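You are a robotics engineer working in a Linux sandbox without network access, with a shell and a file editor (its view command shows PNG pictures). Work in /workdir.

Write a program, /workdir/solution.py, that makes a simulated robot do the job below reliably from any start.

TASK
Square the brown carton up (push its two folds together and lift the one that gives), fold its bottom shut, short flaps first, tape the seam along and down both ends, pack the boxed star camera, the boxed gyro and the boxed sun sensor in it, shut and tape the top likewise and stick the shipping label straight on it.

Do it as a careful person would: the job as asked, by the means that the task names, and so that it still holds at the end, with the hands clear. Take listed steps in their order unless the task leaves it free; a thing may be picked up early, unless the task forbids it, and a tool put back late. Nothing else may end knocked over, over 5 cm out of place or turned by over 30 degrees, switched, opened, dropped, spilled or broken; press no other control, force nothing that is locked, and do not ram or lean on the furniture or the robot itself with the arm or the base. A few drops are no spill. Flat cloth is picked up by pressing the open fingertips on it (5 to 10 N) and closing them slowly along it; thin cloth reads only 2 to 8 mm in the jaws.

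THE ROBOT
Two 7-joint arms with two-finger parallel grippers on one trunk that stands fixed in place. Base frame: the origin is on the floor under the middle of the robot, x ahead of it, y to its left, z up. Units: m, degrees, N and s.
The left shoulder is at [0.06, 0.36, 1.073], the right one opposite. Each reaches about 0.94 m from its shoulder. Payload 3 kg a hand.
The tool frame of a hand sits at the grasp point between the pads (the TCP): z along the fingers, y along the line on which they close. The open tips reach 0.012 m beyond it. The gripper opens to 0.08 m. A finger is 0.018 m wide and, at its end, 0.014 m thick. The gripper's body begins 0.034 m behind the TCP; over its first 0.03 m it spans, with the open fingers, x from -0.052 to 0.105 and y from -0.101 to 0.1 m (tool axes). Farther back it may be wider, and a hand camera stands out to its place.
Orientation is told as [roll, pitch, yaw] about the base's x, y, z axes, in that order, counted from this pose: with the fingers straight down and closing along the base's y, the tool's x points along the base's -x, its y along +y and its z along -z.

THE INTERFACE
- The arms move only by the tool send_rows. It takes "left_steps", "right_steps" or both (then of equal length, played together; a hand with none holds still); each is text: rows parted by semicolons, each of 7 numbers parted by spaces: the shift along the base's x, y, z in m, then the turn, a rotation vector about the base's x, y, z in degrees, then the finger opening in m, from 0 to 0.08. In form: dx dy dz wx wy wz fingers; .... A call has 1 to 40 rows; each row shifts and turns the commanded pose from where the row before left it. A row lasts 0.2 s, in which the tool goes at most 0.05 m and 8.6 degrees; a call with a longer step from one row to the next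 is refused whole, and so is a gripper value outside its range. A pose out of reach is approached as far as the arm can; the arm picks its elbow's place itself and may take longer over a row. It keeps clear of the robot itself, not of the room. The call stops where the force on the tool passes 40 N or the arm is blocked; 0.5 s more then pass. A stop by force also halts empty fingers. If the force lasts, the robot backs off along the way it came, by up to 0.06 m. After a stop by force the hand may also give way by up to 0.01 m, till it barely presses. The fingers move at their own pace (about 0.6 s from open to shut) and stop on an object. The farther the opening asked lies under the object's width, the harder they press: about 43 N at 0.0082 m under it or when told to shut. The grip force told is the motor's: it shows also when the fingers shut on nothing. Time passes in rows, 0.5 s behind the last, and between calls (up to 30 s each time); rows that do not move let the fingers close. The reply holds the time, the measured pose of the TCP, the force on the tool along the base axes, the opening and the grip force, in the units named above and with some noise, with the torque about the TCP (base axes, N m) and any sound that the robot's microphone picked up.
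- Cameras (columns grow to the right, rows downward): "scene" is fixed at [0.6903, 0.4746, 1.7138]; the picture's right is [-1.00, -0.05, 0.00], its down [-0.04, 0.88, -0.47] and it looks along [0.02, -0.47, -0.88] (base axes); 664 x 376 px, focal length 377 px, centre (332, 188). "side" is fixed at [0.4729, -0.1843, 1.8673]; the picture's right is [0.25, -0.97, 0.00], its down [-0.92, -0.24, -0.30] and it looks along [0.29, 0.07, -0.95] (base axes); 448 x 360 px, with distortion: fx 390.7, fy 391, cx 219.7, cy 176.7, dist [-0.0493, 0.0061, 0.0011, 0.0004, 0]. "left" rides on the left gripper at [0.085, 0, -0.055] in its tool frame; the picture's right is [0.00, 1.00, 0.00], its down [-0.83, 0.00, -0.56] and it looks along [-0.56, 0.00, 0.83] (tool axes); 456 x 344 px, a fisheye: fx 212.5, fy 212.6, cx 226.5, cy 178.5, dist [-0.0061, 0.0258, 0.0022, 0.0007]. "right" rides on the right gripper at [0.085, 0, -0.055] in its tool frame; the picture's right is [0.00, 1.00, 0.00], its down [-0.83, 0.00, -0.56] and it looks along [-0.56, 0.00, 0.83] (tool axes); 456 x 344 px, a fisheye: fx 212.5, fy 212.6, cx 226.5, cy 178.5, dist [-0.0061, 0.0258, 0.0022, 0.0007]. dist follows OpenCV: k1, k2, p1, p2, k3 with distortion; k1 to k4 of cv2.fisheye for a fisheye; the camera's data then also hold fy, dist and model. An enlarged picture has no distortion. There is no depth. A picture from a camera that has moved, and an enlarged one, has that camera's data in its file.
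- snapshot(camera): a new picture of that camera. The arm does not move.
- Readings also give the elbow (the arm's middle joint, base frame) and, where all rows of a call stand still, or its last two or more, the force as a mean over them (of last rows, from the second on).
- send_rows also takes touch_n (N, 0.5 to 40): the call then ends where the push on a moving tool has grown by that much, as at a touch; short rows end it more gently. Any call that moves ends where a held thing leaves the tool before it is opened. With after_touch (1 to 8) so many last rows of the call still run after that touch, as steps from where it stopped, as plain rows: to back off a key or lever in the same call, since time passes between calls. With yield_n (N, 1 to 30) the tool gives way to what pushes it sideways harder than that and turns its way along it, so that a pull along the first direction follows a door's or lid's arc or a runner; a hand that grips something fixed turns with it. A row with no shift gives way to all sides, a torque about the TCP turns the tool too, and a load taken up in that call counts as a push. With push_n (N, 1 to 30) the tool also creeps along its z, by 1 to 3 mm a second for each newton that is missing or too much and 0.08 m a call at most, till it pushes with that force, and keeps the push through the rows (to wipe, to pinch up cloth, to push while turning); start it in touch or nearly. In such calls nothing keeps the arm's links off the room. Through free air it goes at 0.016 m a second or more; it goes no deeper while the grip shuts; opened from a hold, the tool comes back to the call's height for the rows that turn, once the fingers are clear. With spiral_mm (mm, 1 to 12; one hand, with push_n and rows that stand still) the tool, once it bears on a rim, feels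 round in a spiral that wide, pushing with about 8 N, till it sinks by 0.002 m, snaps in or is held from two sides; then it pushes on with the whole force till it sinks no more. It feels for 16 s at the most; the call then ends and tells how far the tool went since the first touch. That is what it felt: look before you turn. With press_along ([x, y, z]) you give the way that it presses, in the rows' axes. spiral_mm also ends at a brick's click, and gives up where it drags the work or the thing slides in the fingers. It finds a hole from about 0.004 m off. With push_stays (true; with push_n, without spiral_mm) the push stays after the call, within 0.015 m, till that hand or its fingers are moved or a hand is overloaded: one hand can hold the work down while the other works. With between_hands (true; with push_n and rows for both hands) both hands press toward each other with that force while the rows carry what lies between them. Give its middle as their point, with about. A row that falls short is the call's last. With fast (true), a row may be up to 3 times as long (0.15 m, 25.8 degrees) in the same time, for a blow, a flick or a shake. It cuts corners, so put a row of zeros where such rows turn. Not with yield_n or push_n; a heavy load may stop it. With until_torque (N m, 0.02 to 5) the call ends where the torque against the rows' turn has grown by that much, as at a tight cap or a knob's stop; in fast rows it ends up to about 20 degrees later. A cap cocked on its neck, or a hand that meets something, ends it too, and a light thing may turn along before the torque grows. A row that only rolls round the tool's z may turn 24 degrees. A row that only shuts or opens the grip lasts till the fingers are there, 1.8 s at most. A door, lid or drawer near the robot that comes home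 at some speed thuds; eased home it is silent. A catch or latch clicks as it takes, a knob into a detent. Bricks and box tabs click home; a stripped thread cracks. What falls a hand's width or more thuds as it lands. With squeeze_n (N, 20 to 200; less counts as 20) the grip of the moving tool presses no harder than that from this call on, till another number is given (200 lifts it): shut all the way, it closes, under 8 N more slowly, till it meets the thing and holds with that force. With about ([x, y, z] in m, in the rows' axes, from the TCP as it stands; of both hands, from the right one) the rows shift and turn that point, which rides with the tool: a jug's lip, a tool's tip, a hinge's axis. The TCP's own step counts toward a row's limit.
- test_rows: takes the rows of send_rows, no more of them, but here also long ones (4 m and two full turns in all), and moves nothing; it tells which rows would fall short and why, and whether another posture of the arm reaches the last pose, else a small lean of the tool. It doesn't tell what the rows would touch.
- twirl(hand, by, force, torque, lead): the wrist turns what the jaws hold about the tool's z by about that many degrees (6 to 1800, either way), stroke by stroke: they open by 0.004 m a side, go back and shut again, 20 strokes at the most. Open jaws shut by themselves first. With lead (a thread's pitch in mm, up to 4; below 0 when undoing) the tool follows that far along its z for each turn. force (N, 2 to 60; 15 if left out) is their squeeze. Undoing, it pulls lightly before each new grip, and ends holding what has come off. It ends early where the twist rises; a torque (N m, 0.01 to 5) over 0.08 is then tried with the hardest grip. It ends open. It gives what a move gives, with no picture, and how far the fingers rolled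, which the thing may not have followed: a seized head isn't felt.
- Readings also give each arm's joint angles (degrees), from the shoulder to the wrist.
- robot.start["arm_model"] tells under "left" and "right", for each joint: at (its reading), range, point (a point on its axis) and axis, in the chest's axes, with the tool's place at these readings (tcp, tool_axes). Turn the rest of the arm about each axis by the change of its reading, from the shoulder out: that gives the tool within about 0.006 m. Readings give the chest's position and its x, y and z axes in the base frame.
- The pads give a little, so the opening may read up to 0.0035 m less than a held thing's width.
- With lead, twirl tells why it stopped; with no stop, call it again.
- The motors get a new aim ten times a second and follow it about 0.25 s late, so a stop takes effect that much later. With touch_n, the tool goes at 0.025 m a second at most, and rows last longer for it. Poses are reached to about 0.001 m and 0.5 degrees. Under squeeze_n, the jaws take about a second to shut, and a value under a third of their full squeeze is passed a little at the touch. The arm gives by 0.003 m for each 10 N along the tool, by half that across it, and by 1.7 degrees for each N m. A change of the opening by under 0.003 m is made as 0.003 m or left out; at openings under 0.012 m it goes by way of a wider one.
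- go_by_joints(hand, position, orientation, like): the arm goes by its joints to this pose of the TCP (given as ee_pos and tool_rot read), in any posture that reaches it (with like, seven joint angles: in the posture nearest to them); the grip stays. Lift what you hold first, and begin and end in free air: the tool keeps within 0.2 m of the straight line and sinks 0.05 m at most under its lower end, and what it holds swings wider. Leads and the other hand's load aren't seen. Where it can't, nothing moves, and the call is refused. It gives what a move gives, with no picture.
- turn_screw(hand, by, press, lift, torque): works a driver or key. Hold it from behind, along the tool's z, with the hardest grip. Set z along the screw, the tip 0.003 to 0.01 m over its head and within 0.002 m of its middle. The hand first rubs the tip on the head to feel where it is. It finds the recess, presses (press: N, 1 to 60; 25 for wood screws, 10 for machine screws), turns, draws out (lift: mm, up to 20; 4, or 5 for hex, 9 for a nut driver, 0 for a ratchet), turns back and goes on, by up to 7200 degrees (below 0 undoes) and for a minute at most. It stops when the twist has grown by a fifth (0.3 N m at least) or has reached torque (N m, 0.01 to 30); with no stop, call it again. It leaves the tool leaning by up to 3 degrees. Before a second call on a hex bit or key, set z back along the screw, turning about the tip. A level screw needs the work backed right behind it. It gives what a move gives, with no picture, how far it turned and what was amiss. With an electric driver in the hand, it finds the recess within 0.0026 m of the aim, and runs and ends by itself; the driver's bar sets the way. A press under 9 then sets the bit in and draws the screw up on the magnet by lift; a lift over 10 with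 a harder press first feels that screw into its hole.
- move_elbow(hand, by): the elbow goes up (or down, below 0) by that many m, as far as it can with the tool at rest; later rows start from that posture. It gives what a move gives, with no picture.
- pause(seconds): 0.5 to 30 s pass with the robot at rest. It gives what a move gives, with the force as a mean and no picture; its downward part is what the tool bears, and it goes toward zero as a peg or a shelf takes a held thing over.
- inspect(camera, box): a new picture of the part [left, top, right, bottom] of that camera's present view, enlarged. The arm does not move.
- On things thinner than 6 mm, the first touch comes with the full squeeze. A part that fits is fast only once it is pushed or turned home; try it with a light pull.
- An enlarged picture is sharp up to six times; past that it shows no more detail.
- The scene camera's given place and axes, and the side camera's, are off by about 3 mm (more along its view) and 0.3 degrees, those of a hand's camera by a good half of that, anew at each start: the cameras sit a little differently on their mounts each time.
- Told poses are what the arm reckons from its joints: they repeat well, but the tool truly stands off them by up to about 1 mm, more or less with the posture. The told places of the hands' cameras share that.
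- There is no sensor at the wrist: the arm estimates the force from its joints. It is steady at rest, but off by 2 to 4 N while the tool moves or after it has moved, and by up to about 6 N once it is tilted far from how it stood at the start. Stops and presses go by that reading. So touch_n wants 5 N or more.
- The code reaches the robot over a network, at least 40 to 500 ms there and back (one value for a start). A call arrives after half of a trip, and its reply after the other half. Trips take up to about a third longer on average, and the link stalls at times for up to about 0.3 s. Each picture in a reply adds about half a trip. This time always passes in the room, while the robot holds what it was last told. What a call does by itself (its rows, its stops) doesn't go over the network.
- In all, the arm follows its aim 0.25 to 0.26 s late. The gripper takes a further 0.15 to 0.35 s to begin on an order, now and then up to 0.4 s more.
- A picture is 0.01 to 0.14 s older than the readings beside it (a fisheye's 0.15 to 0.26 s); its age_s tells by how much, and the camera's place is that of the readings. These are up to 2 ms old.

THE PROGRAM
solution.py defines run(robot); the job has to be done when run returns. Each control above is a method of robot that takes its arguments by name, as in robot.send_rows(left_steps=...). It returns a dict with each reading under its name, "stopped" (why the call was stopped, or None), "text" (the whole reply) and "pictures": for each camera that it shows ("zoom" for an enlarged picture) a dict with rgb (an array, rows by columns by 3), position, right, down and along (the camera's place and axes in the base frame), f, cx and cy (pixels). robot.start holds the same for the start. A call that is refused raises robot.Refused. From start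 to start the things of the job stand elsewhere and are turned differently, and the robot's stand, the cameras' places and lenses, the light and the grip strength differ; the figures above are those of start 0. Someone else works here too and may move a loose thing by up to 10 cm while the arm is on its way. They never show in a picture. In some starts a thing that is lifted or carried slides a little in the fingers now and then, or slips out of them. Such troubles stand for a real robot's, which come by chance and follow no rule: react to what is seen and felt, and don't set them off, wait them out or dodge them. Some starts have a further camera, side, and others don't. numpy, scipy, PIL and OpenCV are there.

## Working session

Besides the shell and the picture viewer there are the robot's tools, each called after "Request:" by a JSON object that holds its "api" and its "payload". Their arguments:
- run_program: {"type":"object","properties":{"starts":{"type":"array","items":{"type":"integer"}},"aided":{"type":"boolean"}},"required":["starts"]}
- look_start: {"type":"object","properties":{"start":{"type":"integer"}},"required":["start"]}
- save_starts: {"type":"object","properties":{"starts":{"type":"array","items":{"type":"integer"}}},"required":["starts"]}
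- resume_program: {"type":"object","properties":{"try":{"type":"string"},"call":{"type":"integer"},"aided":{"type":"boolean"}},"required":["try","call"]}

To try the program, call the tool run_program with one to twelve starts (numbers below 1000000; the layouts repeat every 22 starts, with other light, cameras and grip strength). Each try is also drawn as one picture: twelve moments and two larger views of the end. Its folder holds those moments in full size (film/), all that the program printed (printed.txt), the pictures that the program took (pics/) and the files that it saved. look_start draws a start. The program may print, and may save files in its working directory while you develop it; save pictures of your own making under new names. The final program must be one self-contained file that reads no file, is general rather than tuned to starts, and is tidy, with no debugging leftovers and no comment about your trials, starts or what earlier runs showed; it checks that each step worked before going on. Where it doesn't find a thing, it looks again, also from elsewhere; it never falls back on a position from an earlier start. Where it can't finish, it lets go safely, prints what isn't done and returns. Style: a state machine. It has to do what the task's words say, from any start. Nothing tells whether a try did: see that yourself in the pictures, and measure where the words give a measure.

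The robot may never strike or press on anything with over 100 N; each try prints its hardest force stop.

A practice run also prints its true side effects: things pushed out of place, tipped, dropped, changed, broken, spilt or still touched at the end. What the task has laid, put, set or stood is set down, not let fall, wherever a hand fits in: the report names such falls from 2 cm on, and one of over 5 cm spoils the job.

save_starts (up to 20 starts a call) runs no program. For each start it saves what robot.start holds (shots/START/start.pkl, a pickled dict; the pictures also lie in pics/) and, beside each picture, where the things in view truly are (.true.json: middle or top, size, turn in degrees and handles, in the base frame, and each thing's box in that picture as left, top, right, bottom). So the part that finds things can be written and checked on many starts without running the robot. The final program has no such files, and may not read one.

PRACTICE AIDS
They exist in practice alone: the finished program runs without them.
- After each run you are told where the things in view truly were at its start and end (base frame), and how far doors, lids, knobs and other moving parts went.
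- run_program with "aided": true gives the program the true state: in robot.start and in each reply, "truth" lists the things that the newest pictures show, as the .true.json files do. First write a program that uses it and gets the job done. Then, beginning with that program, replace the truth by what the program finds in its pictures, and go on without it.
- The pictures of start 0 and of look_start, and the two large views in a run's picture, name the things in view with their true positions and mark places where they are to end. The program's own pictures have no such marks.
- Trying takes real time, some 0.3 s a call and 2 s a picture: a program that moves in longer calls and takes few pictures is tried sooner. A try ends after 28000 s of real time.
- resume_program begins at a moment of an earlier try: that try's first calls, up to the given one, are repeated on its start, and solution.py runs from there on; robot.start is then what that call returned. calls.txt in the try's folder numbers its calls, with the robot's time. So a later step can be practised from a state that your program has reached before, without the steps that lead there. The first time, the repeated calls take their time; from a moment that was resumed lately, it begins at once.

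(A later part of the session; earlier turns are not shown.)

```bash
cd /workdir; sed -n 1,480p src/6_job.py
```

```text
# ---------------------------------------------------------------- the job

Grasp = namedtuple("Grasp", "name hand place pose")

SURVEY_PLACES = [{"left": vec(0.67, 0.27, 1.1), "right": vec(0.67, -0.22, 1.1)},
                 {"left": vec(0.62, 0.45, 1.15), "right": vec(0.62, -0.45, 1.15)},
                 {"left": vec(0.72, 0.15, 1.12), "right": vec(0.72, -0.15, 1.12)}]
WATCH_EYES = [{"left": vec(-0.12, 0.3, 0.44), "right": vec(-0.12, -0.3, 0.44)},
              {"left": vec(0.04, 0.34, 0.42), "right": vec(0.04, -0.34, 0.42)}]
CLOSE_EYES = [vec(-0.12, 0.2, 0.25), vec(-0.1, -0.06, 0.28)]
TAPE_EYES = {"left": vec(-0.25, 0.2, 0.16), "right": vec(0.16, -0.24, 0.12)}


def moved(a, b, period=360):
    return np.linalg.norm(a[:2] - b[:2]) > 0.012 or abs(wrap(a[2] - b[2], period)) > 8


def is_small(slip, shift, turn):
    return np.hypot(*slip[:2]) < shift and abs(slip[2]) < turn


class Job:
    """Each state is a method that returns the name of the next one. After a trouble, recover leads back to the work."""

    ATTEMPTS = defaultdict(lambda: 8, set_right=16)
    RESUMED_AT = {"square_up": "check_squared", "tip_over": "check_tipped", "lay_label": "check_laid"}

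    def __init__(self, robot):
        self.body = Body(robot)
        self.state, self.interrupted, self.visits = "survey", None, Counter()
        self.to_do = ["squaring", "bottom", *PACKING, "top", "label"]
        self.places, self.edges, self.fallen, self.ruled_out = {}, {}, set(), {}
        self.form, self.carton = "flat", None
        self.work_y = self.tape_y = self.upend_y = self.gun_home = self.gun_rest = self.grasp = self.handle = None

    def run(self):
        while self.state != "done":
            self.step()

    def step(self):
        stage = self.state, self.form, len(self.to_do)
        self.visits[stage] += 1
        state = self.state if self.visits[stage] <= self.ATTEMPTS[self.state] else "finish"
        try:
            self.state = getattr(self, state)()
        except (Trouble, self.body.robot.Refused) as trouble:
            print(f"{state}: {trouble}")
            self.visits[stage] += 2 * isinstance(trouble, Knock)
            if state not in ("recover", "set_right"):
                self.interrupted = self.RESUMED_AT.get(state, state)
            self.state = "recover"

    # ------------------------------------------------------------ looking

    def blocks(self, *names):
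        return [b for name in names if name in self.places for b in MODELS[name].blocks(self.places[name])]

    def carton_blocks(self):
        return [] if self.carton is None else MODELS[self.form].blocks(self.carton)

    def obstacles(self, *but):
        return self.blocks(*(name for name in self.places if name not in but)) + self.carton_blocks()

    def travel(self, goals, like=None):
        self.body.travel(goals, self.obstacles(), like)

    def look_from(self, goals, carton=None):
        obstacles = self.blocks(*self.places) + (carton or self.carton_blocks())
        self.body.travel({hand: self.body.arms[hand].drawn_in(goal) for hand, goal in goals.items()}, obstacles)
        for hand in goals:
            self.body.keep_posture(hand)
        return self.body.look(*goals)

    def in_front(self, name):
        """What may hide a thing. The flat carton is too low to hide a loose one."""
        others = ("tape gun", "label feeder") if name in LOOSE_THINGS else LOOSE_THINGS
        hiding = self.blocks(*(other for other in others if other != name))
        return hiding + (self.carton_blocks() if self.form != "flat" or name == "leaflet" else [])

    def locate(self, name, pictures, near=None):
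        """Find a thing anywhere on the table; a fallen one in any stance that the fingers have not ruled out."""
        if name not in self.fallen:
            return find(name, pictures, self.in_front(name))
        decoys = [] if name in BOXES else self.blocks("leaflet") + self.carton_blocks()
        stances = [stance for stance in range(3 if name in BOXES else 4) if stance != self.ruled_out.get(name)]
        return find_fallen(name, pictures, self.in_front(name), decoys, stances, near)

    def search(self, *names):
        """Look over the whole table for these things, from further places while one is missing."""
        missing = list(names)
        for places in SURVEY_PLACES:
            pictures = self.look_from({hand: Pose(place, FINGERS_DOWN, OPEN) for hand, place in places.items()})
            for name in list(missing):
                x = self.locate(name, pictures)
                if x is not None and name == "flat":
                    self.carton = x
                elif x is not None:
                    self.places[name] = x
                if x is not None:
                    missing.remove(name)
            if set(missing) <= {"leaflet"}:
                return pictures
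        self.fallen.update(set(missing) & {"tape gun", *BOXES})
        raise Trouble("cannot find the " + " and the ".join(missing).replace("flat", "carton"))

    def still_there(self, name, pictures):
        """Fit a loose thing anew in close pictures; tell whether it was where it had been."""
        before = self.places[name]
        x = find(name, pictures, self.in_front(name), near=[before])
        if x is None:
            self.search(name)
            return False
        if name in BOXES and x[3] == ON_END:  # Its nearly square top tells the turn badly.
            x[2] = before[2]
        self.places[name] = x
        return not moved(before, x, 180 if name in BOXES else 360)

    def fit_carton(self, pictures, form, x, wide=False):
        guesses = [x] + ([np.r_[x[:4], 20, 20, x[6:]], np.r_[x[:6], 10, 10]] if form in RIM else [])
        if wide:
            changes = [(*shift, 0) for shift in itertools.product((-0.06, 0, 0.06), repeat=2)]
            guesses = [x + np.r_[change, np.zeros(len(x) - 3)] for change in changes + [(0, 0, a) for a in (-60, -30, 30, 60)]]
        return find(form, pictures, self.blocks("tape gun", "label feeder"), self.blocks("leaflet"), guesses)

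    def see_carton(self, *options):
        """Look at the carton and note how it stands: as it was last seen, or as one of these (form, parameters)."""
        options = [(form, np.array(x, float)) for form, x in options] or [(self.form, self.carton)]
        foot = placed(options[0][1])[0]
        for eyes in WATCH_EYES:
            goals = {hand: looking(foot + eye, foot + UP * 0.1) for hand, eye in eyes.items()}
            pictures = self.look_from(goals, MODELS[options[0][0]].blocks(options[0][1]))
            for wide, (form, x) in itertools.product((False, True), options):
                found = self.fit_carton(pictures, form, x, wide)
                if found is not None:
                    self.form, self.carton = form, found
                    return pictures
        raise Trouble("the carton does not stand as it should")

    def rim(self, above=0.0):
        return placed(self.carton, RIM[self.form] + above)

    # ------------------------------------------------------------ picking up and setting down

    def take(self, name, hand, way, pose, width):
        """Come down on a thing by this way and grip it. It is then held as if gripped at the pose."""
        body = self.body
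        body.move(solo(hand, way[0]))
        if body.move(solo(hand, *way[1:]), speed=0.06, spin=20, touch=10):
            raise Trouble(f"the fingers have met something on their way to the {name}")
        body.set_grip(hand, 0.0)
        picture, = body.look(hand)
        felt = body.pose(hand).grip
        if abs(felt - width) > 0.005 and name in BOXES and np.abs(BOXES[name].size[1:] - felt).min() < 0.003:
            self.fallen.add(name)
            self.ruled_out[name] = self.places[name][3]
            raise Trouble(f"the {name} lies on another face")
        if abs(felt - width) > 0.005 or not lies_at(name, self.places[name], picture):
            raise Trouble(f"the fingers missed the {name}")
        self.ruled_out.pop(name, None)
        blocks = self.blocks(name)
        body.load[hand] = (skin(blocks, 0.03) - pose.p) @ pose.R
        self.grasp = Grasp(name, hand, self.places.pop(name), pose)
        return picture

    def lift(self):
        hand = self.grasp.hand
        self.body.move(solo(hand, shifted(self.body.aim[hand], UP * 0.025)), speed=0.08)

    def set_down(self, pose, opening, above=0.03):
        """Lower the thing in the hand until it stands, which should be at this pose of the hand, and let go."""
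        body, hand = self.body, self.grasp.hand
        body.move(solo(hand, shifted(pose, UP * above)), speed=0.1)
        body.move(solo(hand, shifted(pose, UP * -0.008)), touch=6)
        if body.pose(hand).p[2] > pose.p[2] + above - 0.005:
            raise Trouble(f"the {self.grasp.name} has met something")
        body.let_go(hand, opening)
        self.grasp = None

    def put_on_table(self, x, pose):
        name, hand = self.grasp[:2]
        self.travel({hand: shifted(pose, UP * 0.045)})
        slip = self.gun_slip() if name == "tape gun" else None
        self.set_down(pose if slip is None else making_up_for(pose, slip), pose.grip, 0.04)
        self.places[name] = x
        self.body.move(solo(hand, shifted(self.body.aim[hand], UP * 0.09)), speed=0.15)

    def reach_for_gun(self):
        for _ in range(3):
            above = shifted(gun_grip(self.places["tape gun"], 0.05), vec(0.02, 0, 0.16))
            self.travel({"right": self.body.arms["right"].drawn_in(above, 0.006)})
            if self.still_there("tape gun", self.body.look("right")):
                return
        raise Trouble("the tape gun keeps moving")

    def take_gun(self):
        if not self.still_there("tape gun", self.body.look("right")):
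            raise Trouble("the tape gun has been moved")
        x = self.places["tape gun"]
        pose = gun_grip(x, 0.05)
        self.gun_home = self.gun_places()[0]
        picture = self.take("tape gun", "right", [shifted(pose, UP * 0.045), pose], pose, 0.022)
        self.handle = Outline(picture, pose, "red", gun_blocks(x)[0])

    def move_gun(self, spot):
        if not self.grasp:
            self.reach_for_gun()
            self.take_gun()
            self.lift()
        self.put_on_table(spot, gun_grip(spot, 0.05))

    def gun_slip(self):
        """How the gun has sunk and turned between the pads; None if far. A short slide along the handle does not show."""
        slip = self.handle.slip(*self.body.look("right"))
        if slip is None or abs(slip[0]) > 0.015:
            return None
        slip[0] = 0
        return np.zeros(3) if is_small(slip, 0.004, 2.5) else slip

    def way_cost(self, hand, way, obstacles):
        """How tight and how far away these poses are; infinite where the hand has no room or reach."""
        overreach = max(map(self.body.arms[hand].overreach, way))
        if overreach > 0.006:
            return np.inf
        points = hand_points(way)
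        room = min(clearance(points, obstacles), points[:, 2].min() - TABLE + 0.004)
        return 400 * max(0, 0.015 - room) + 80 * max(0, overreach + 0.02) if room > 0.005 else np.inf

    def way_strain(self, hand, way, obstacles):
        """How awkward the arm's posture is in the last of these poses; infinite where it has none."""
        arm = self.body.arms[hand]
        q = arm.posture(way[-1])
        if q is None or arm.follow(q, [shifted(way[-1], UP * 0.09)]) is None or arm.link_clearance(q, obstacles) < 0:
            return np.inf
        return arm.strain(q)

    def best_way(self, options, obstacles):
        """Of these (choice, hand, poses, unease), the choice with the most room and the easiest posture, if any."""
        costs = [unease + self.way_cost(hand, way, obstacles) for _, hand, way, unease in options]
        best, least = None, np.inf
        for i in np.argsort(costs)[:30]:
            choice, hand, way, _ = options[i]
            if costs[i] < least and (cost := costs[i] + self.way_strain(hand, way, obstacles)) < least:
                best, least = choice, cost
        return best

    def best_grip(self, name, grips, obstacles):
        x = self.places[name]
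        return self.best_way([(grip, grip.hand, grip.way(name, x), grip.unease(name, x)) for grip in grips], obstacles)

    def take_box(self, name, grips):
        """Pick a box up by the best of these grips, and return that grip; None if none will do."""
        for _ in range(3):
            grip = self.best_grip(name, grips, self.obstacles(name))
            if grip is None:
                return None
            self.travel({OTHER[grip.hand]: self.parked(OTHER[grip.hand])})
            self.travel({grip.hand: shifted(grip.way(name, self.places[name])[-1], UP * 0.09)})
            if self.still_there(name, self.body.look(grip.hand)):
                x = self.places[name]
                self.take(name, grip.hand, grip.way(name, x), grip.pose(name, x), grip.width(name, x))
                self.lift()
                return grip
        raise Trouble(f"the {name} keeps moving")

    def parked(self, hand):
        """The hand's present pose if that is high up on its own side, else one that is."""
        aim = self.body.aim[hand]
        if aim.p[2] > 1.04 and SIDE[hand] * aim.p[1] > 0.36:
            return aim
        return Pose(vec(0.55, SIDE[hand] * 0.42, 1.1), FINGERS_DOWN, OPEN)

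    def move_box_aside(self, name, needed):
        """Set a box down where it is clear of the needed room and easy to pick up; draw it nearer if it cannot be gripped."""
        grip = self.take_box(name, moving_grips(name, self.places[name]))
        if grip is None:
            return self.draw_box(name)
        self.put_box_down(grip, self.grasp.place[3], needed)

    def put_box_down(self, grip, stance, needed):
        name, here = self.grasp.name, self.body.aim[grip.hand].p
        obstacles, options = self.obstacles(), []
        for x, y in itertools.product(np.arange(0.58, 0.79, 0.04), np.arange(min(self.edges[grip.hand] - 0.045, 0.59), 0.2, -0.035)):
            spot = vec(x, y * SIDE[grip.hand], 0, stance, TABLE)
            footprint = turning_room(spot)[:2 * len(CIRCLE)]
            room = min(clearance(footprint, obstacles) - 0.02, np.linalg.norm(needed - placed(spot)[0] - UP * 0.02, axis=1).min() - 0.07)
            options.append((min(room, 0.02) - 0.03 * np.linalg.norm(spot[:2] - here[:2]), spot))
        now = heading(self.body.aim[grip.hand].R[:, 0]) - grip.turn

        def easy(hold):
            way = hold.hand, hold.way(name, spot), obstacles
            return self.way_cost(*way) < leeway and self.way_strain(*way) < 3 + leeway

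        for leeway, (_, spot) in itertools.product((1, 5), sorted(options, key=lambda option: -option[0])[:20]):
            for turn in sorted(range(0, 360, 45), key=lambda turn: abs(wrap(turn - now))):
                spot[2] = turn
                if easy(grip) and any(map(easy, packing_grips(name) if stance == FLAT else tumbling_grips(name, spot))):
                    return self.put_on_table(spot, grip.pose(name, spot))
        raise Trouble(f"there is no room for the {name}")

    # ------------------------------------------------------------ states: getting ready

    def survey(self):
        pictures = self.search(*LOOSE_THINGS, "flat", "leaflet")
        self.edges = {hand: table_reach(p, SIDE[hand], self.obstacles()) for hand, p in zip(HANDS, pictures)}
        return "make_room"

    def choose_spots(self):
        """Where to work on the carton and where to tape it, clear of the feeder and of the gun's own place."""
        feeder = self.blocks("label feeder")
        self.work_y, self.upend_y = (
            max(np.arange(-0.06, 0.021, 0.01), key=lambda y: min(clearance(room + LEFT * y, feeder), 0.02) + 0.05 * y)
            for room in (squaring_room(0), upending_room(0)))
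        home = self.gun_places()[0]
        gun = np.vstack([hand_points([gun_grip(home, 0.05)]), skin(gun_blocks(home), 0.03)])

        def room_at(y):
            x = vec(TAPE_X, y, TAPE_TURN, 0, 90, 90, 90, 90)
            carton, far_hand = standing_blocks("top", x), hand_points([taping_pose(*placed(x, RIM["top"]), -0.14, -0.05, 12)])
            return min(clearance(gun, carton), clearance(skin(feeder), carton) - 0.08, clearance(far_hand, self.blocks("leaflet")),
                       0.03) - 0.05 * abs(y + 0.03)

        self.tape_y = max(np.arange(-0.05, 0.031, 0.01), key=room_at)

    def work_room(self):
        room = [upending_room(self.upend_y), turning_room((TAPE_X, self.tape_y, 0)), turning_room(PACKING_PLACE)]
        if self.form == "flat":
            room += [squaring_room(self.work_y), sliding_room(self.carton, self.work_y)]
        return np.vstack(room)

    def needed_room(self):
        return np.vstack([self.work_room()] + [self.gun_room(x) for x in self.gun_places()])

    def gun_places(self):
        """Where the gun belongs and where it lies."""
        return [x for x in (self.gun_home, self.places["tape gun"]) if x is not None]

    @staticmethod
    def gun_room(x):
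        return np.vstack([skin(gun_blocks(x), 0.03), low_points(solo("right", gun_grip(x, 0.05)))])

    def gun_spot(self):
        """The nearest place for the gun that is out of the work's way, if possible without moving a box."""
        gun, arm = self.places["tape gun"], self.body.arms["right"]
        room = self.work_room()
        room = room[room[:, 1] < self.work_y - 0.1]
        if clearance(room, gun_blocks(gun)) > 0.008:
            return gun

        def cost(x):
            points = self.gun_room(x)
            return np.linalg.norm(x[:2] - gun[:2]) + sum(0.15 for name in BOXES if clearance(points, self.blocks(name)) < 0.012)

        spots = [vec(x, y, turn, FLAT) for x in np.arange(0.68, 0.81, 0.03) for y in np.arange(0.075 - self.edges["right"], gun[1], 0.02)
                 for turn in {0, gun[2]}]
        for x in sorted(spots, key=cost):
            if clearance(room, gun_blocks(x)) > 0.02 and arm.posture(shifted(gun_grip(x, 0.05), UP * 0.16)) is not None:
                return x
        raise Trouble("there is no room to work")

    def better_moved_now(self, name):
        """Whether a box can be gripped now, but not for packing once the carton stands open."""
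        later = self.blocks(*self.places.keys() - {name}) + standing_blocks("top", vec(*PACKING_PLACE, 0, 0, 0, -35, -35))
        return (self.best_grip(name, packing_grips(name), later) is None
                and self.best_grip(name, moving_grips(name, self.places[name]), self.obstacles(name)) is not None)

    def make_room(self):
        """Move one thing that is in the work's way: first the boxes, then the gun."""
        self.choose_spots()
        gun_spot = self.gun_rest = self.gun_spot()
        needed = np.vstack([self.needed_room(), self.gun_room(gun_spot)])
        work = np.vstack([self.work_room(), self.gun_room(gun_spot)])
        for name in BOXES:
            if clearance(work, self.blocks(name)) < 0.008 or self.better_moved_now(name):
                self.move_box_aside(name, needed)
                return "make_room"
        if gun_spot is self.places["tape gun"]:
            return "square_up"
        self.move_gun(gun_spot)
        return "make_room"

    # ------------------------------------------------------------ states: the carton

    def square_up(self):
        body, before = self.body, self.carton

        def from_now(stages):
            return [stage._replace(opening=max(stage.opening, before[3])) for stage in stages]

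        sliding, opening = from_now(SLIDING), from_now(OPENING)
        self.travel(both_shifted(squaring_step(before, self.work_y, sliding[0]), up=0.14))
        x = self.fit_carton(body.look(*HANDS), self.form, before)
        if x is None or moved(before, x):
            return "survey" if self.form == "flat" else "check_squared"
        x = self.carton = (before + x) / 2
        steps = [squaring_step(x, self.work_y, stage) for stage in sliding]
        body.move([both_shifted(steps[0], up=0.012)], speed=0.15)
        body.move(steps[:2], speed=0.025)
        body.move(squaring_steps(x, self.work_y, sliding[1:5]), speed=0.1)
        body.move(steps[5:], speed=0.02, dwell=1)
        if self.form == "flat" and body.force("left")[1] - body.force("right")[1] < 12:
            raise Trouble("the hands do not feel the carton's folds")
        body.move(squaring_steps(x, self.work_y, opening), speed=0.06, dwell=5)
        body.persist(squaring_steps(x, self.work_y, EASING), speed=0.08)
        body.move([both_shifted(body.aim, up=0.04, outward=0.025)])
        return "check_squared"

    def check_squared(self):
        self.see_carton(("lying", (WORK_X, self.work_y, 0, 78)), ("lying", (WORK_X, self.work_y, 0, 25)),
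                        ("lying", self.carton))
        if self.carton[3] < 8:
            self.form, self.carton[3] = "flat", 2
            return "survey"
        if self.carton[3] < 60:
            return "square_up"
        self.tick_off("squaring")
        return "tip_over"

    def tip_over(self):
        body, tip = self.body, tipping(self.form, self.carton, self.work_y if self.form == "lying" else self.upend_y)
        beside = tipping_step(tip, 0, 0.018)
        self.travel(both_shifted(beside, up=0.1, outward=0.02))
        body.move([beside], speed=0.15)
        body.move([tipping_step(tip, 0, -0.007)], speed=0.03, dwell=1)
        if body.force("left")[1] - body.force("right")[1] < 10:
            raise Trouble("the hands do not feel the carton's walls")
        arc = [tipping_step(tip, share, -0.007, tip.height) for share in np.linspace(0, 1, 7)]
        body.persist(arc + [tipping_step(tip, 1, -0.007, lift=0.008)], speed=0.1, spin=30)
        body.move([tipping_step(tip, 1, -0.007)], speed=0.02)
        body.move([tipping_step(tip, 1, 0.02)], speed=0.05)
        body.move([both_shifted(body.aim, up=0.1, outward=0.04)])
        return "check_tipped"

    def check_tipped(self):
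        before = self.form
        self.see_carton({"lying": ("bottom", (WORK_X, self.work_y, 0, 0, 0, 0, 0, 0)),
                         "bottom": ("on end", (WORK_X + 0.01, self.upend_y, 0)),
                         "on end": ("top", (WORK_X + 0.01, self.upend_y, 90, 0, 0, 0, 0, 0))}[before], (before, self.carton))
        if self.form in (before, "on end"):
            return "tip_over"
        return "fold_short_flaps" if self.form == "bottom" else "spread_flaps"

    def fold_short_flaps(self):
        body, step = self.body, partial(short_flap_step, *self.rim())
        self.travel(both_shifted(step(0, 0.045, 30, 0.04), up=0.07))
        down = [step(angle, 0.045, 30) for angle in range(60, 91, 15)] + [
            step(*stage) for stage in ((105, 0.045, 25), (120, 0.045, 17), (135, 0.044, 10), (150, 0.042, 3), (166, 0.04, 0))]
        body.move([step(0, 0.045, 30, 0.02)] + [step(angle, 0.045, 30) for angle in range(0, 60, 15)], speed=0.08)
        body.move(down, speed=0.06, dwell=20)
        body.move(down[::-1], speed=0.08)
        body.move([both_shifted(body.aim, up=0.1, outward=0.1)])
        self.carton[4:6] = 90
        self.see_carton()
        if min(self.carton[4:6]) < 60:
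            raise Trouble("a short flap has sprung back")
        return "turn_for_taping"

    def drag(self, hand, short, to):
        """Pinch a flap and draw the carton to another place and turn."""
        body, x = self.body, self.carton
        angle, grip = (x[4], 0.04) if short else (np.clip(x[7], -15, 5), OPEN)
        way = [flap_pinch(placed(at, RIM[self.form])[0], at[2], short, angle, 0.0) for at in np.linspace(x[:3], to, 9)]
        self.travel({OTHER[hand]: self.parked(OTHER[hand])})
        self.travel({hand: shifted(way[0], way[0].R[:, 2] * -0.06, grip)})
        body.move(solo(hand, gripping(way[0], grip)), speed=0.1)
        body.set_grip(hand, 0.0)
        body.move(solo(hand, *way), speed=0.1)
        body.set_grip(hand, grip)
        body.move(solo(hand, shifted(way[-1], way[-1].R[:, 2] * -0.06, grip)))
        self.see_carton((self.form, (*to, *x[3:])))
        if np.linalg.norm(self.carton[:2] - to[:2]) > 0.015 or abs(self.carton[2] - to[2]) > 4:
            raise Trouble("the carton has not followed the hand")

    def turn_for_taping(self):
        self.drag("right", False, vec(TAPE_X, self.tape_y, TAPE_TURN))
        return "fold_long_flaps"

    def fold_long_flaps(self):
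        body, step = self.body, partial(long_flap_step, *self.rim())
```

```bash
cd /workdir; sed -n 481,942p src/6_job.py
```

```text
        first = min(*self.carton[6:8], 0)
        tilt = 30 - 0.7 * first
        self.travel(both_shifted(step(first, 0.06, tilt, 0.03), up=0.07))
        body.move([step(first, 0.06, tilt, 0.015)], speed=0.12)
        inward = [step(first * 0.55, 0.06, 30 - 0.42 * first)] + [step(angle, 0.05, 30 + max(0, angle - 15) / 6) for angle in (0, 15, 30, 45)]
        down = [step(angle, 0.05, 40) for angle in (60, 75, 90, 97)]
        body.move(inward + down, speed=0.05, dwell=25)
        body.move(down[::-1] + [step(45, 0.05, 40), step(30, 0.05, 40)], speed=0.08)
        self.carton[6:8] = 52
        self.see_carton()
        if min(self.carton[6:8]) < 38:
            raise Trouble("a long flap has sprung back")
        return "tape"

    def raise_gun(self, pose):
        """Pick the gun up and hold it ready for taping; tell how it has slipped on the way."""
        self.take_gun()
        arm = self.body.arms["right"]
        tipping_poses = [arm.drawn_in(at, arm.overreach(self.grasp.pose)) for at in tipping_up(self.grasp.place)]
        self.body.move(solo("right", *tipping_poses), speed=0.1, spin=25)
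        self.travel({"right": pose})
        self.body.keep_posture("right", TAPE_POSTURE)
        slip = self.gun_slip()
        if slip is None or not is_small(slip, 0.004, 7):
            raise Trouble("the tape gun has slid in the fingers")
        return slip

    def tape(self):
        body, (top, M) = self.body, self.rim(SHUT)
        across, seam = M[:, 0], M[:, 1]

        def beside_seam(up, out=0.0):
            return touching(top + across * (0.055 + out) + seam * 0.032 + UP * up, UP, leaning(across, -40), OPEN)

        def roll(hold, *stations, **how):
            body.move([{"left": hold, "right": making_up_for(taping_pose(top, M, *at), slip)} for at in stations], **how)
            if body.pose("right").grip > 0.027:
                raise Trouble("the tape gun has caught on the carton")

        def dab_far_wall(up, first=-0.118):
            """Press briskly, as weak jaws yield to a slow push, and deeper each time until tape is heard to unroll."""
            for along in np.arange(first, -0.104, 0.004):
                roll(hold, (-0.131, up, 12), (along, up, 12), speed=0.1, dwell=1)
                if "rip" in body.heard:
                    break
            return along

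        self.reach_for_gun()
        body.keep_posture("right", GUN_POSTURE)
        hold, shut = shutting(top, M, 90, 0.007), [shutting(top, M, angle) for angle in (38, 50, 58, 66, 74, 82, 90)]
        self.travel({"left": shifted(shutting(top, M, 45), UP * 0.08)})
        body.move(solo("left", shut[0]))
        body.move(solo("left", *shut, hold), speed=0.017, dwell=2)
        try:
            slip = self.raise_gun(taping_pose(top - across * 0.16, M, -0.15, -0.01, 12))
        except Trouble:
            body.move(solo("left", *shut[::-1]), speed=0.03)
            raise
        roll(hold, (-0.147, -0.05, 12), (-0.136, -0.05, 12), speed=0.15)
        along = dab_far_wall(-0.05)
        for up in (-0.033, -0.016):
            roll(hold, (along + 0.002, up, 12), speed=0.05)
            if "rip" not in body.heard:
                along = dab_far_wall(up, along)
        roll(hold, (-0.127, -0.008, 12), (-0.127, 0.008, 12), (-0.117, 0.015, 12), speed=0.03)
        roll(hold, (-0.104, 0.014, 12), (-0.1, 0.003, 12), speed=0.02)
        roll(hold, (0, 0.003, 5), speed=0.05)
        body.move(solo("left", shifted(hold, UP * 0.045), shifted(hold, UP * 0.055 + across * 0.12), beside_seam(0.05, 0.05), beside_seam(0.01)))
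        hold = beside_seam(-0.009)
        roll(hold, (0, 0.003, 5), speed=0.02)
        roll(hold, (0.05, 0.002, -25), (0.085, 0.001, -55), (0.104, 0, -70), speed=0.08, spin=35)
        roll(hold, (0.114, 0.011, -74), (0.128, 0.008, -78), (0.135, -0.003, -82), (0.134, -0.014, -85), speed=0.03)
        roll(hold, (0.105, -0.014, -85), touch=6)
        held = slipped(body.pose("right"), slip)
        wall = np.clip((held.p + held.R @ GUN_ROLLER - top) @ seam, 0.115, 0.124)
        roll(hold, (wall - 0.006, -0.014, -85), speed=0.02, dwell=1)
        roll(hold, (wall - 0.006, -0.055, -85), speed=0.03)
        roll(hold, (wall - 0.004, -0.055, -45), speed=0.1, spin=25)
        for angle in range(-35, -22, 4):
            roll(hold, (wall - 0.001, -0.055, angle), speed=0.05, dwell=1)
            if "snap" in body.heard:
                break
        roll(hold, (0.16, -0.048, -35), speed=0.06)
        body.move([{"left": beside_seam(0.03), "right": taping_pose(top - across * 0.14, M, 0.16, -0.03, -35)},
                   {"left": beside_seam(0.09, 0.15), "right": taping_pose(top - across * 0.17, M, 0.04, -0.03, -45)}], speed=0.2)
        self.carton[4:8] = 90
        return "put_gun_back"

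    def put_gun_back(self):
        spot = self.gun_home if self.form == "top" else self.gun_rest
        if self.grasp or moved(self.places["tape gun"], spot):
            self.move_gun(spot)
        return "check_tape"

    def check_tape(self):
        top = self.rim(SHUT)[0]
        pictures = self.look_from({hand: looking(top + eye, top - UP * 0.03) for hand, eye in TAPE_EYES.items()})
        pictures += self.see_carton()
        far_end, seam, near_end = taped_shares(pictures, *self.rim(SHUT))
        if seam < 0.65 or min(far_end, near_end) < 0.8:
            return "tape"
        self.tick_off(self.form)
        return "tip_over" if self.form == "bottom" else "take_label"

    def spread_flaps(self):
        """Bend the long flaps outward, to make room for the hand."""
        body, step = self.body, partial(long_flap_step, *self.rim(), inside=True)
        first = max(*self.carton[6:8], 0)
        self.travel(both_shifted(step(first, 0.055, 20, 0.016), up=0.045))
        body.move([step(first, 0.055, 20, 0.016)], speed=0.08)
        body.move([step(angle, 0.055, 20) for angle in (-20, -40, -55, -65)], speed=0.04, dwell=20)
        body.move([step(-45, 0.055, 20), step(-30, 0.06, 20)], speed=0.06)
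        body.move([both_shifted(body.aim, up=0.06)])
        self.carton[6:8] = -35
        self.see_carton()
        if max(self.carton[6:8]) > -22:
            raise Trouble("a long flap has sprung back")
        return "turn_for_packing"

    # ------------------------------------------------------------ states: packing

    def turn_for_packing(self):
        self.drag("left", True, PACKING_PLACE)
        return "pack"

    def packed_place(self, name):
        way, (rim, M) = PACKING[name], self.rim()
        return vec(*(rim + M[:, 0] * way.across)[:2], self.carton[2] + 90 * way.long_grip, FLAT, FLOOR + way.floor)

    def pack(self):
        body, name = self.body, self.to_do[0]
        grip = self.take_box(name, packing_grips(name))
        if grip is None:
            self.move_box_aside(name, self.needed_room())
            return "pack"
        way = PACKING[name]
        pose = box_grip(name, self.packed_place(name), -self.rim()[1][:, 0], way.lean, way.overhang, 0.0)
        self.travel({grip.hand: raised(pose, 0.975)})
        body.move(solo(grip.hand, shifted(pose, UP * 0.1)), speed=0.15)
        self.set_down(pose, OPEN if way.long_grip else 0.07)
        body.move(solo(grip.hand, raised(body.aim[grip.hand], 0.975)), speed=0.12)
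        self.see_packed(name, body.look(grip.hand))
        return self.after_packing(name)

    def after_packing(self, name):
        self.tick_off(name)
        if name == "gyro":
            return "push_gyro_to_wall"
        self.see_carton()
        return "pack" if self.to_do[0] in BOXES else "fold_short_flaps"

    def see_packed(self, name, pictures):
        if find(name, pictures, near=[self.packed_place(name)]) is None:
            raise Trouble(f"the {name} is not seen in the carton")

    def is_in_carton(self, name):
        rim, M = self.rim()
        picture, = self.look_from({"left": looking(rim + vec(-0.05, 0.02, 0.28), rim), "right": self.parked("right")})[:1]
        return any(np.all(np.abs((np.r_[spot, 0] - rim) @ M)[:2] < (HALF_WIDTH, HALF_LENGTH))
                   for spot in picture.spots(BOXES[name].colour, 0.05, 6e-4))

    def push_gyro_to_wall(self):
        body, hand, (rim, M) = self.body, "right", self.rim()
        foot = vec(*rim[:2], FLOOR + 0.036)

        def at(back, up=0.0):
            return Pose(foot - M[:, 0] * back + UP * up, leaning(-M[:, 0], min(17 + 400 * back, 35)), 0.02)

        self.travel({"left": self.parked("left")})
        self.travel({hand: at(0.047, 0.18)})
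        body.move(solo(hand, at(0.047, 0.05)), speed=0.15)
        if not body.move(solo(hand, at(0.047)), touch=10):
            body.move(solo(hand, at(0.008)), speed=0.03)
        body.move(solo(hand, at(0.03, 0.01), at(0.03, 0.18)), speed=0.12)
        self.see_packed("gyro", body.look(hand))
        self.see_carton()
        return "pack"

    # ------------------------------------------------------------ states: the label

    def take_label(self):
        body, feeder = self.body, self.places["label feeder"]
        label = placed(feeder, FEEDER_TOP)[0]
        self.travel({"right": self.parked("right")})
        if not self.still_there("label feeder", self.look_from({"left": looking(label + vec(-0.14, 0, 0.2), label)})):
            return "take_label"
        at = partial(peeling, self.places["label feeder"])
        self.travel({"left": at(0.075, 0.03, 0.03)}, PINCH_POSTURE)
        body.move(solo("left", at(0.06, 0.003, 0.03)), speed=0.1)
        body.move(solo("left", at(0.018, 0.003, 0.03), at(0.0195, 0.016, 0.03)), speed=0.04)
        body.set_grip("left", 0.0)
        body.load["left"] = (label_corners(*placed(feeder, FEEDER_TOP)) - body.aim["left"].p) @ body.aim["left"].R
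        body.move(solo("left", at(0.06, 0.02, 0.0), at(0.12, 0.075, 0.0, 38)), speed=0.05)
        return "lay_label"

    def label_slip(self):
        """How the label, whose far end lies on the carton, has slid in the fingers; None if it is not in them."""
        shape = partial(held_label_shape, self.body.pose("left"))
        seen = fit(self.body.look(*HANDS), shape, [(0, 0, turn, 20, 48) for turn in (0, -15, 15)], (0.004, 0.004, 4, 4, 4))
        return seen.x[:3] if seen.match > 0.6 and is_small(seen.x, 0.03, 45) else None

    def lay_label(self):
        """Lay the label's far end on the carton, set it straight, and hold it down while the fingers let go."""
        body, x, slip = self.body, label_on(np.r_[self.carton, LABEL_PLACE]), np.zeros(3)

        def at(*stage, **how):
            return making_up_for(laying(x, *stage, **how), slip)

        self.travel({"right": shifted(pressing(x, 0.07, 0.07, -35), LEFT * -0.05)})
        body.move(solo("left", raised(body.aim["left"], at(48, 38, 0.04).p[2]), at(48, 38, 0.04)), speed=0.15)
        for tries_left in (2, 1, 0):
            body.move(solo("left", at(48, 38, 0.005), at(30, 43), at(14, 48)), speed=0.03, spin=15)
            seen = self.label_slip()
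            if seen is None or is_small(seen - slip, 0.012, 4) or not tries_left:
                break
            body.move(solo("left", at(30, 43), at(48, 38, 0.03)), speed=0.05, spin=20)
            slip = seen
            body.move(solo("left", at(48, 38, 0.03)), speed=0.05, spin=20)
        body.move(solo("right", pressing(x, 0.036, 0.03, -35)), speed=0.1)
        body.move(solo("right", pressing(x, 0.036, -0.006, -35)), speed=0.03, dwell=3)
        body.let_go("left", 0.014)
        body.move(solo("left", at(14, 48, grip=0.02, back=0.03)), speed=0.02)
        body.move(solo("left", at(14, 48, grip=0.02, back=0.08)), speed=0.08)
        body.move(solo("right", pressing(x, 0.036, 0.06, -35)), speed=0.1)
        return "check_laid"

    def check_laid(self):
        if self.body.holds("left"):
            self.see_carton()
            return "lay_label"
        self.see_carton(("top", self.carton[:8]), ("labelled", np.r_[self.carton[:8], LABEL_PLACE]))
        return "press_label" if self.form == "labelled" else "take_label"

    def press_label(self):
        body, x = self.body, label_on(self.carton)
        self.travel({"left": self.parked("left")})
        self.travel({"right": pressing(x, 0.036, 0.04)})
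        for along in (0.036, 0, -0.038):
            body.move(solo("right", pressing(x, along, 0.024)), speed=0.1)
            body.move(solo("right", pressing(x, along, -0.006)), speed=0.03, dwell=5)
            body.move(solo("right", pressing(x, along, 0.024)), speed=0.06)
        return "check_label"

    def check_label(self):
        self.see_carton()
        if np.all(np.abs(self.carton[8:]) < (HALF_WIDTH - LABEL_HALF_WIDTH + 0.005, HALF_LENGTH - 1.5 * LABEL_THIRD, 8)):
            self.tick_off("label")
        else:
            print("The label sticks askew or over an edge.")
        return "finish"

    # ------------------------------------------------------------ states: after a trouble, and at the end

    def tick_off(self, step):
        self.to_do = [other for other in self.to_do if other != step]

    def free_hands(self):
        """Draw the hands back, and set a box or the gun down where it was taken from, unless it is lost."""
        body, grasp = self.body, self.grasp
        body.wait(1)
        if grasp and body.pose(grasp.hand).grip < 0.012:
            body.let_go(grasp.hand, 0.0)
            self.fallen.add(grasp.name)
            self.grasp = None
        body.back_off()
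        if self.grasp:
            self.travel({OTHER[grasp.hand]: self.parked(OTHER[grasp.hand])})
            self.put_on_table(grasp.place, grasp.pose)

    def recover(self):
        """Free the hands and see where things are now."""
        self.free_hands()
        if self.form == "flat" and self.interrupted != "check_squared":
            self.interrupted = "survey"
        elif not self.interrupted.startswith("check"):
            self.see_carton()
        name = self.to_do[0]
        if self.interrupted == "pack" and name in BOXES and name not in self.places and self.is_in_carton(name):
            self.fallen.discard(name)
            self.interrupted = self.after_packing(name)
        self.search("tape gun", *(name for name in BOXES if name in self.to_do))
        if self.edges and not self.gun_is_handy(self.places["tape gun"]):
            self.fallen.add("tape gun")
        return "set_right"

    def set_right(self):
        """Take one step toward having a fallen thing lie flat and within reach; with none left, go on with the work."""
        if not self.fallen:
            return self.interrupted
        name = min(self.fallen)
        x = self.examine(name)
        if x[3] == FLAT and (name in BOXES or self.gun_is_handy(x)):
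            self.fallen.remove(name)
        elif name in BOXES:
            self.tumble(name)
        elif x[3] == UPSIDE_DOWN and (plan := self.flip_plan(x)):
            self.flip_gun(*plan)
        elif x[3] >= ON_ROLL and (plan := self.topple_plan(x)):
            self.topple_gun(x, *plan)
        else:
            self.draw_gun(x)
        return "set_right"

    def examine(self, name):
        """Look at a fallen thing from two sides, to tell how it lies."""
        at = placed(self.places[name], TABLE + 0.03)[0]
        hand = "left" if at[1] > 0.05 else "right"
        self.travel({OTHER[hand]: self.parked(OTHER[hand])})
        pictures = [self.look_from({hand: looking(at + eye * (1, SIDE[hand], 1), at)})[0] for eye in CLOSE_EYES]
        x = self.locate(name, pictures, self.places[name])
        if x is None:
            raise Trouble(f"cannot tell how the {name} lies")
        self.places[name] = x
        return x

    def tumble(self, name):
        """Tip a box on by a quarter turn, or else bring it where there is room for that."""
        grips, needed = tumbling_grips(name, self.places[name]), self.needed_room()
        grip = self.take_box(name, grips)
        if grip is None:
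            return self.move_box_aside(name, needed)
        if self.grasp.place[3] == ON_SIDE:
            return self.put_box_down(grips[grip], ON_END, needed)
        self.put_box_down(grips[grip], FLAT, needed)

    def gun_is_handy(self, x):
        way = "right", [shifted(gun_grip(x, 0.05), UP * 0.005)], self.obstacles("tape gun")
        return self.way_cost(*way) < np.inf and self.way_strain(*way) < 10

    def gun_fits(self, x, room):
        """Whether the gun would lie safely on the table at x, this far from other things."""
        points = skin(gun_blocks(x), 0.04)
        return (gun_top(x)[0] > 0.61 and x[0] > 0.6 and points[:, 1].min() > -0.03 - self.edges["right"]
                and x[1] > 0.08 - self.edges["right"] and clearance(points, self.obstacles("tape gun")) > room)

    def way_to_touch(self, name, x, ways):
        """The best of these (hand, first pose, last pose) to touch a thing that lies at x; None if none will do."""
        blade = [] if name in BOXES else gun_blade(x)
        return self.best_way([((hand, *way), hand, way, 1 + way[0].R[2, 2]) for hand, *way in ways
                              if clearance(hand_points(way[:1]), blade) > 0.005], self.obstacles(name))

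    def approach(self, hand, pose):
        self.travel({OTHER[hand]: self.parked(OTHER[hand])})
        self.travel({hand: self.body.arms[hand].lifted(pose, pose.p[2] + 0.06)})

    def draw(self, name, hands, tops, is_good):
        """Press the fingertips on a thing at one of these points, and draw it to the nearest place that is good."""
        body, x, others = self.body, self.places[name], self.obstacles(name)
        points = skin(self.blocks(name), 0.04)
        room = min(clearance(points, others), 0.015) - 0.005
        presses = [touching(top, UP, leaning(rot_z(turn)[:, 0], lean), 0.015)
                   for top in tops for turn in range(-75, 76, 15) for lean in range(0, 61, 15)]
        presses = [(hand, press) for hand in hands for press in presses if self.way_cost(hand, [press], others) < np.inf]
        if not presses:
            raise Trouble(f"the {name} is out of reach")
        shifts = sorted((vec(a, b, 0) for a, b in itertools.product(np.arange(-0.36, 0.37, 0.03), repeat=2)), key=np.linalg.norm)[5:]
        for margin, shift in itertools.product((0.03, 0.012), shifts):
            there = np.r_[x[:3] + shift, x[3:]]
            if (all(clearance(points + shift * share, others) > room for share in np.linspace(1, 0.1, 10)) and is_good(there, margin)
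                    and (way := self.way_to_touch(name, x, [(hand, press, shifted(press, shift)) for hand, press in presses]))):
                break
        else:
            raise Trouble(f"there is no room to draw the {name} nearer")
        hand, press, _ = way
        self.approach(hand, press)
        body.move(solo(hand, shifted(press, UP * 0.025)), speed=0.1)
        if body.move(solo(hand, shifted(press, UP * -0.015)), touch=8):
            pressed = shifted(body.aim[hand], UP * -0.002)
            body.move(solo(hand, pressed, shifted(pressed, shift)), speed=0.06)
        body.move(solo(hand, shifted(body.aim[hand], UP * 0.07)), speed=0.12)
        self.places[name] = there

    def draw_box(self, name):
        x, others = self.examine(name), self.obstacles(name)
        grips = [grip for grip in moving_grips(name, x) if grip.unease(name, x) < 1.1]

        def is_good(there, margin):
            return (there[0] > 0.58 and 0.05 - self.edges["right"] < there[1] < self.edges["left"] - 0.05
                    and any(self.way_cost(grip.hand, grip.way(name, there), others) < 0.03 / margin for grip in grips))

        size = box_size(name, x)
        middle, M = placed(x, TABLE + size[2])
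        self.draw(name, HANDS, [middle + M @ ((size / 2 - 0.011) * (i, j, 0)) for i in (-1, 0, 1) for j in (-1, 0, 1)], is_good)

    def draw_gun(self, x):
        def is_good(there, margin):
            lying = toppled(there) if x[3] >= ON_ROLL else there
            hold = handle_end(lying, 1, 0) if x[3] == UPSIDE_DOWN else gun_grip(lying, 0.05)
            return (self.body.arms["right"].overreach(hold) < 0.015 - margin and self.gun_fits(there, margin) and self.gun_fits(lying, margin)
                    and clearance(hand_points([hold]), self.obstacles("tape gun")) > 0.7 * margin
                    and (self.gun_is_handy, self.flip_plan, self.topple_plan, self.topple_plan)[int(x[3])](there))

        self.draw("tape gun", ["right"], [gun_top(x), *(gun_top(x) + CIRCLE[::3] * 0.035 if x[3] < ON_ROLL else ())], is_good)

    def topple_plan(self, x):
        """The hand's way to ease a gun that stands on edge over on its side plate; None if there is no room for that."""
        push = -gun_frame(x)[1][:, 2]
        starts = [Pose(gun_top(x) - push * 0.06 - UP * 0.008, leaning(np.cross(push, UP) * side, lean), 0.0)
                  for side in (-1, 1) for lean in range(-30, 31, 10)]
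        ways = [("right", start, shifted(start, push * 0.1)) for start in starts]
        return self.way_to_touch("tape gun", x, ways) if self.gun_fits(toppled(x), 0.01) else None

    def topple_gun(self, x, hand, start, end):
        self.approach(hand, start)
        self.body.move(solo(hand, start), speed=0.08)
        self.body.move(solo(hand, end, shifted(end, UP * 0.05)), speed=0.03)
        self.places["tape gun"] = toppled(x)

    def flip_plan(self, x):
        """A grip on the end of an upturned gun's handle, a place to lay it the other way, and the poses that lead there."""
        arm, others = self.body.arms["right"], self.obstacles("tape gun")
        spots = [vec(a, b, turn, FLAT) for a in np.arange(0.62, 0.81, 0.04) for b in np.arange(-0.6, -0.15, 0.04)
                 for turn in range(-180, 180, 30) if abs(wrap(turn - x[2] - 180)) < 100]
        spots.sort(key=lambda spot: np.linalg.norm(spot[:2] - self.gun_rest[:2]) + abs(spot[2]) / 500)
        for side in sorted((-1, 1), key=lambda side: side * cos(x[2])):
            grips = {lean: handle_end(x, side, lean) for lean in range(-30, 31, 10)}
            grip = self.best_way([(grip, "right", [grip], abs(lean) / 20) for lean, grip in grips.items()], others + gun_blocks(x)[1:])
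            if grip is None:
                continue
            posture, hanging = arm.posture(grip), arm.drawn_in(Pose(grip.p + UP * 0.33, grips[0].R, 0.0), -0.01)
            for spot in spots:
                way = [hanging, *laying_down(spot, -side)]
                column = np.vstack([np.linspace(way[0].p, way[1].p, 8) - UP * below for below in (0.1, 0.15, 0.2)])
                if (max(map(arm.overreach, way)) < 0.005 and clearance(column, others) > 0.06 and self.gun_fits(spot, 0.03)
                        and self.gun_is_handy(spot) and arm.follow(posture, way) is not None):
                    return grip, spot, way
        return None

    def flip_gun(self, grip, spot, way):
        """Let the gun swing down from a light grip on its handle's end, then hold it fast and lay it down."""
        body = self.body
        self.approach("right", grip)
        body.move(solo("right", shifted(grip, UP * 0.04)), speed=0.1)
        body.move(solo("right", grip), touch=10)
        body.move(solo("right", gripping(body.aim["right"], 0.0)), dwell=6, squeeze=20)
        if abs(body.pose("right").grip - 0.023) > 0.005:
            raise Trouble("the fingers missed the tape gun")
        body.move(solo("right", way[0]), speed=0.1, dwell=3, squeeze=20)
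        body.move(solo("right", way[0]), dwell=2)
        body.move(solo("right", *way[1:]), speed=0.1, spin=30)
        body.set_grip("right", 0.05)
        body.move(solo("right", shifted(body.aim["right"], UP * 0.08)), speed=0.12)
        self.places["tape gun"] = spot

    def finish(self):
        for _ in range(3):
            try:
                self.free_hands()
                if self.body.holds("left"):
                    self.travel({"left": laying(label_on(np.r_[self.carton, LABEL_PLACE]), 48, 38, 0.01)})
                    self.body.let_go("left", 0.03)
                self.travel({hand: self.parked(hand) for hand in HANDS})
                break
            except (Trouble, self.body.robot.Refused) as trouble:
                print(f"finish: {trouble}")
        if self.to_do:
            print("Not done:", ", ".join(self.to_do))
        return "done"


def run(robot):
    Job(robot).run()
```

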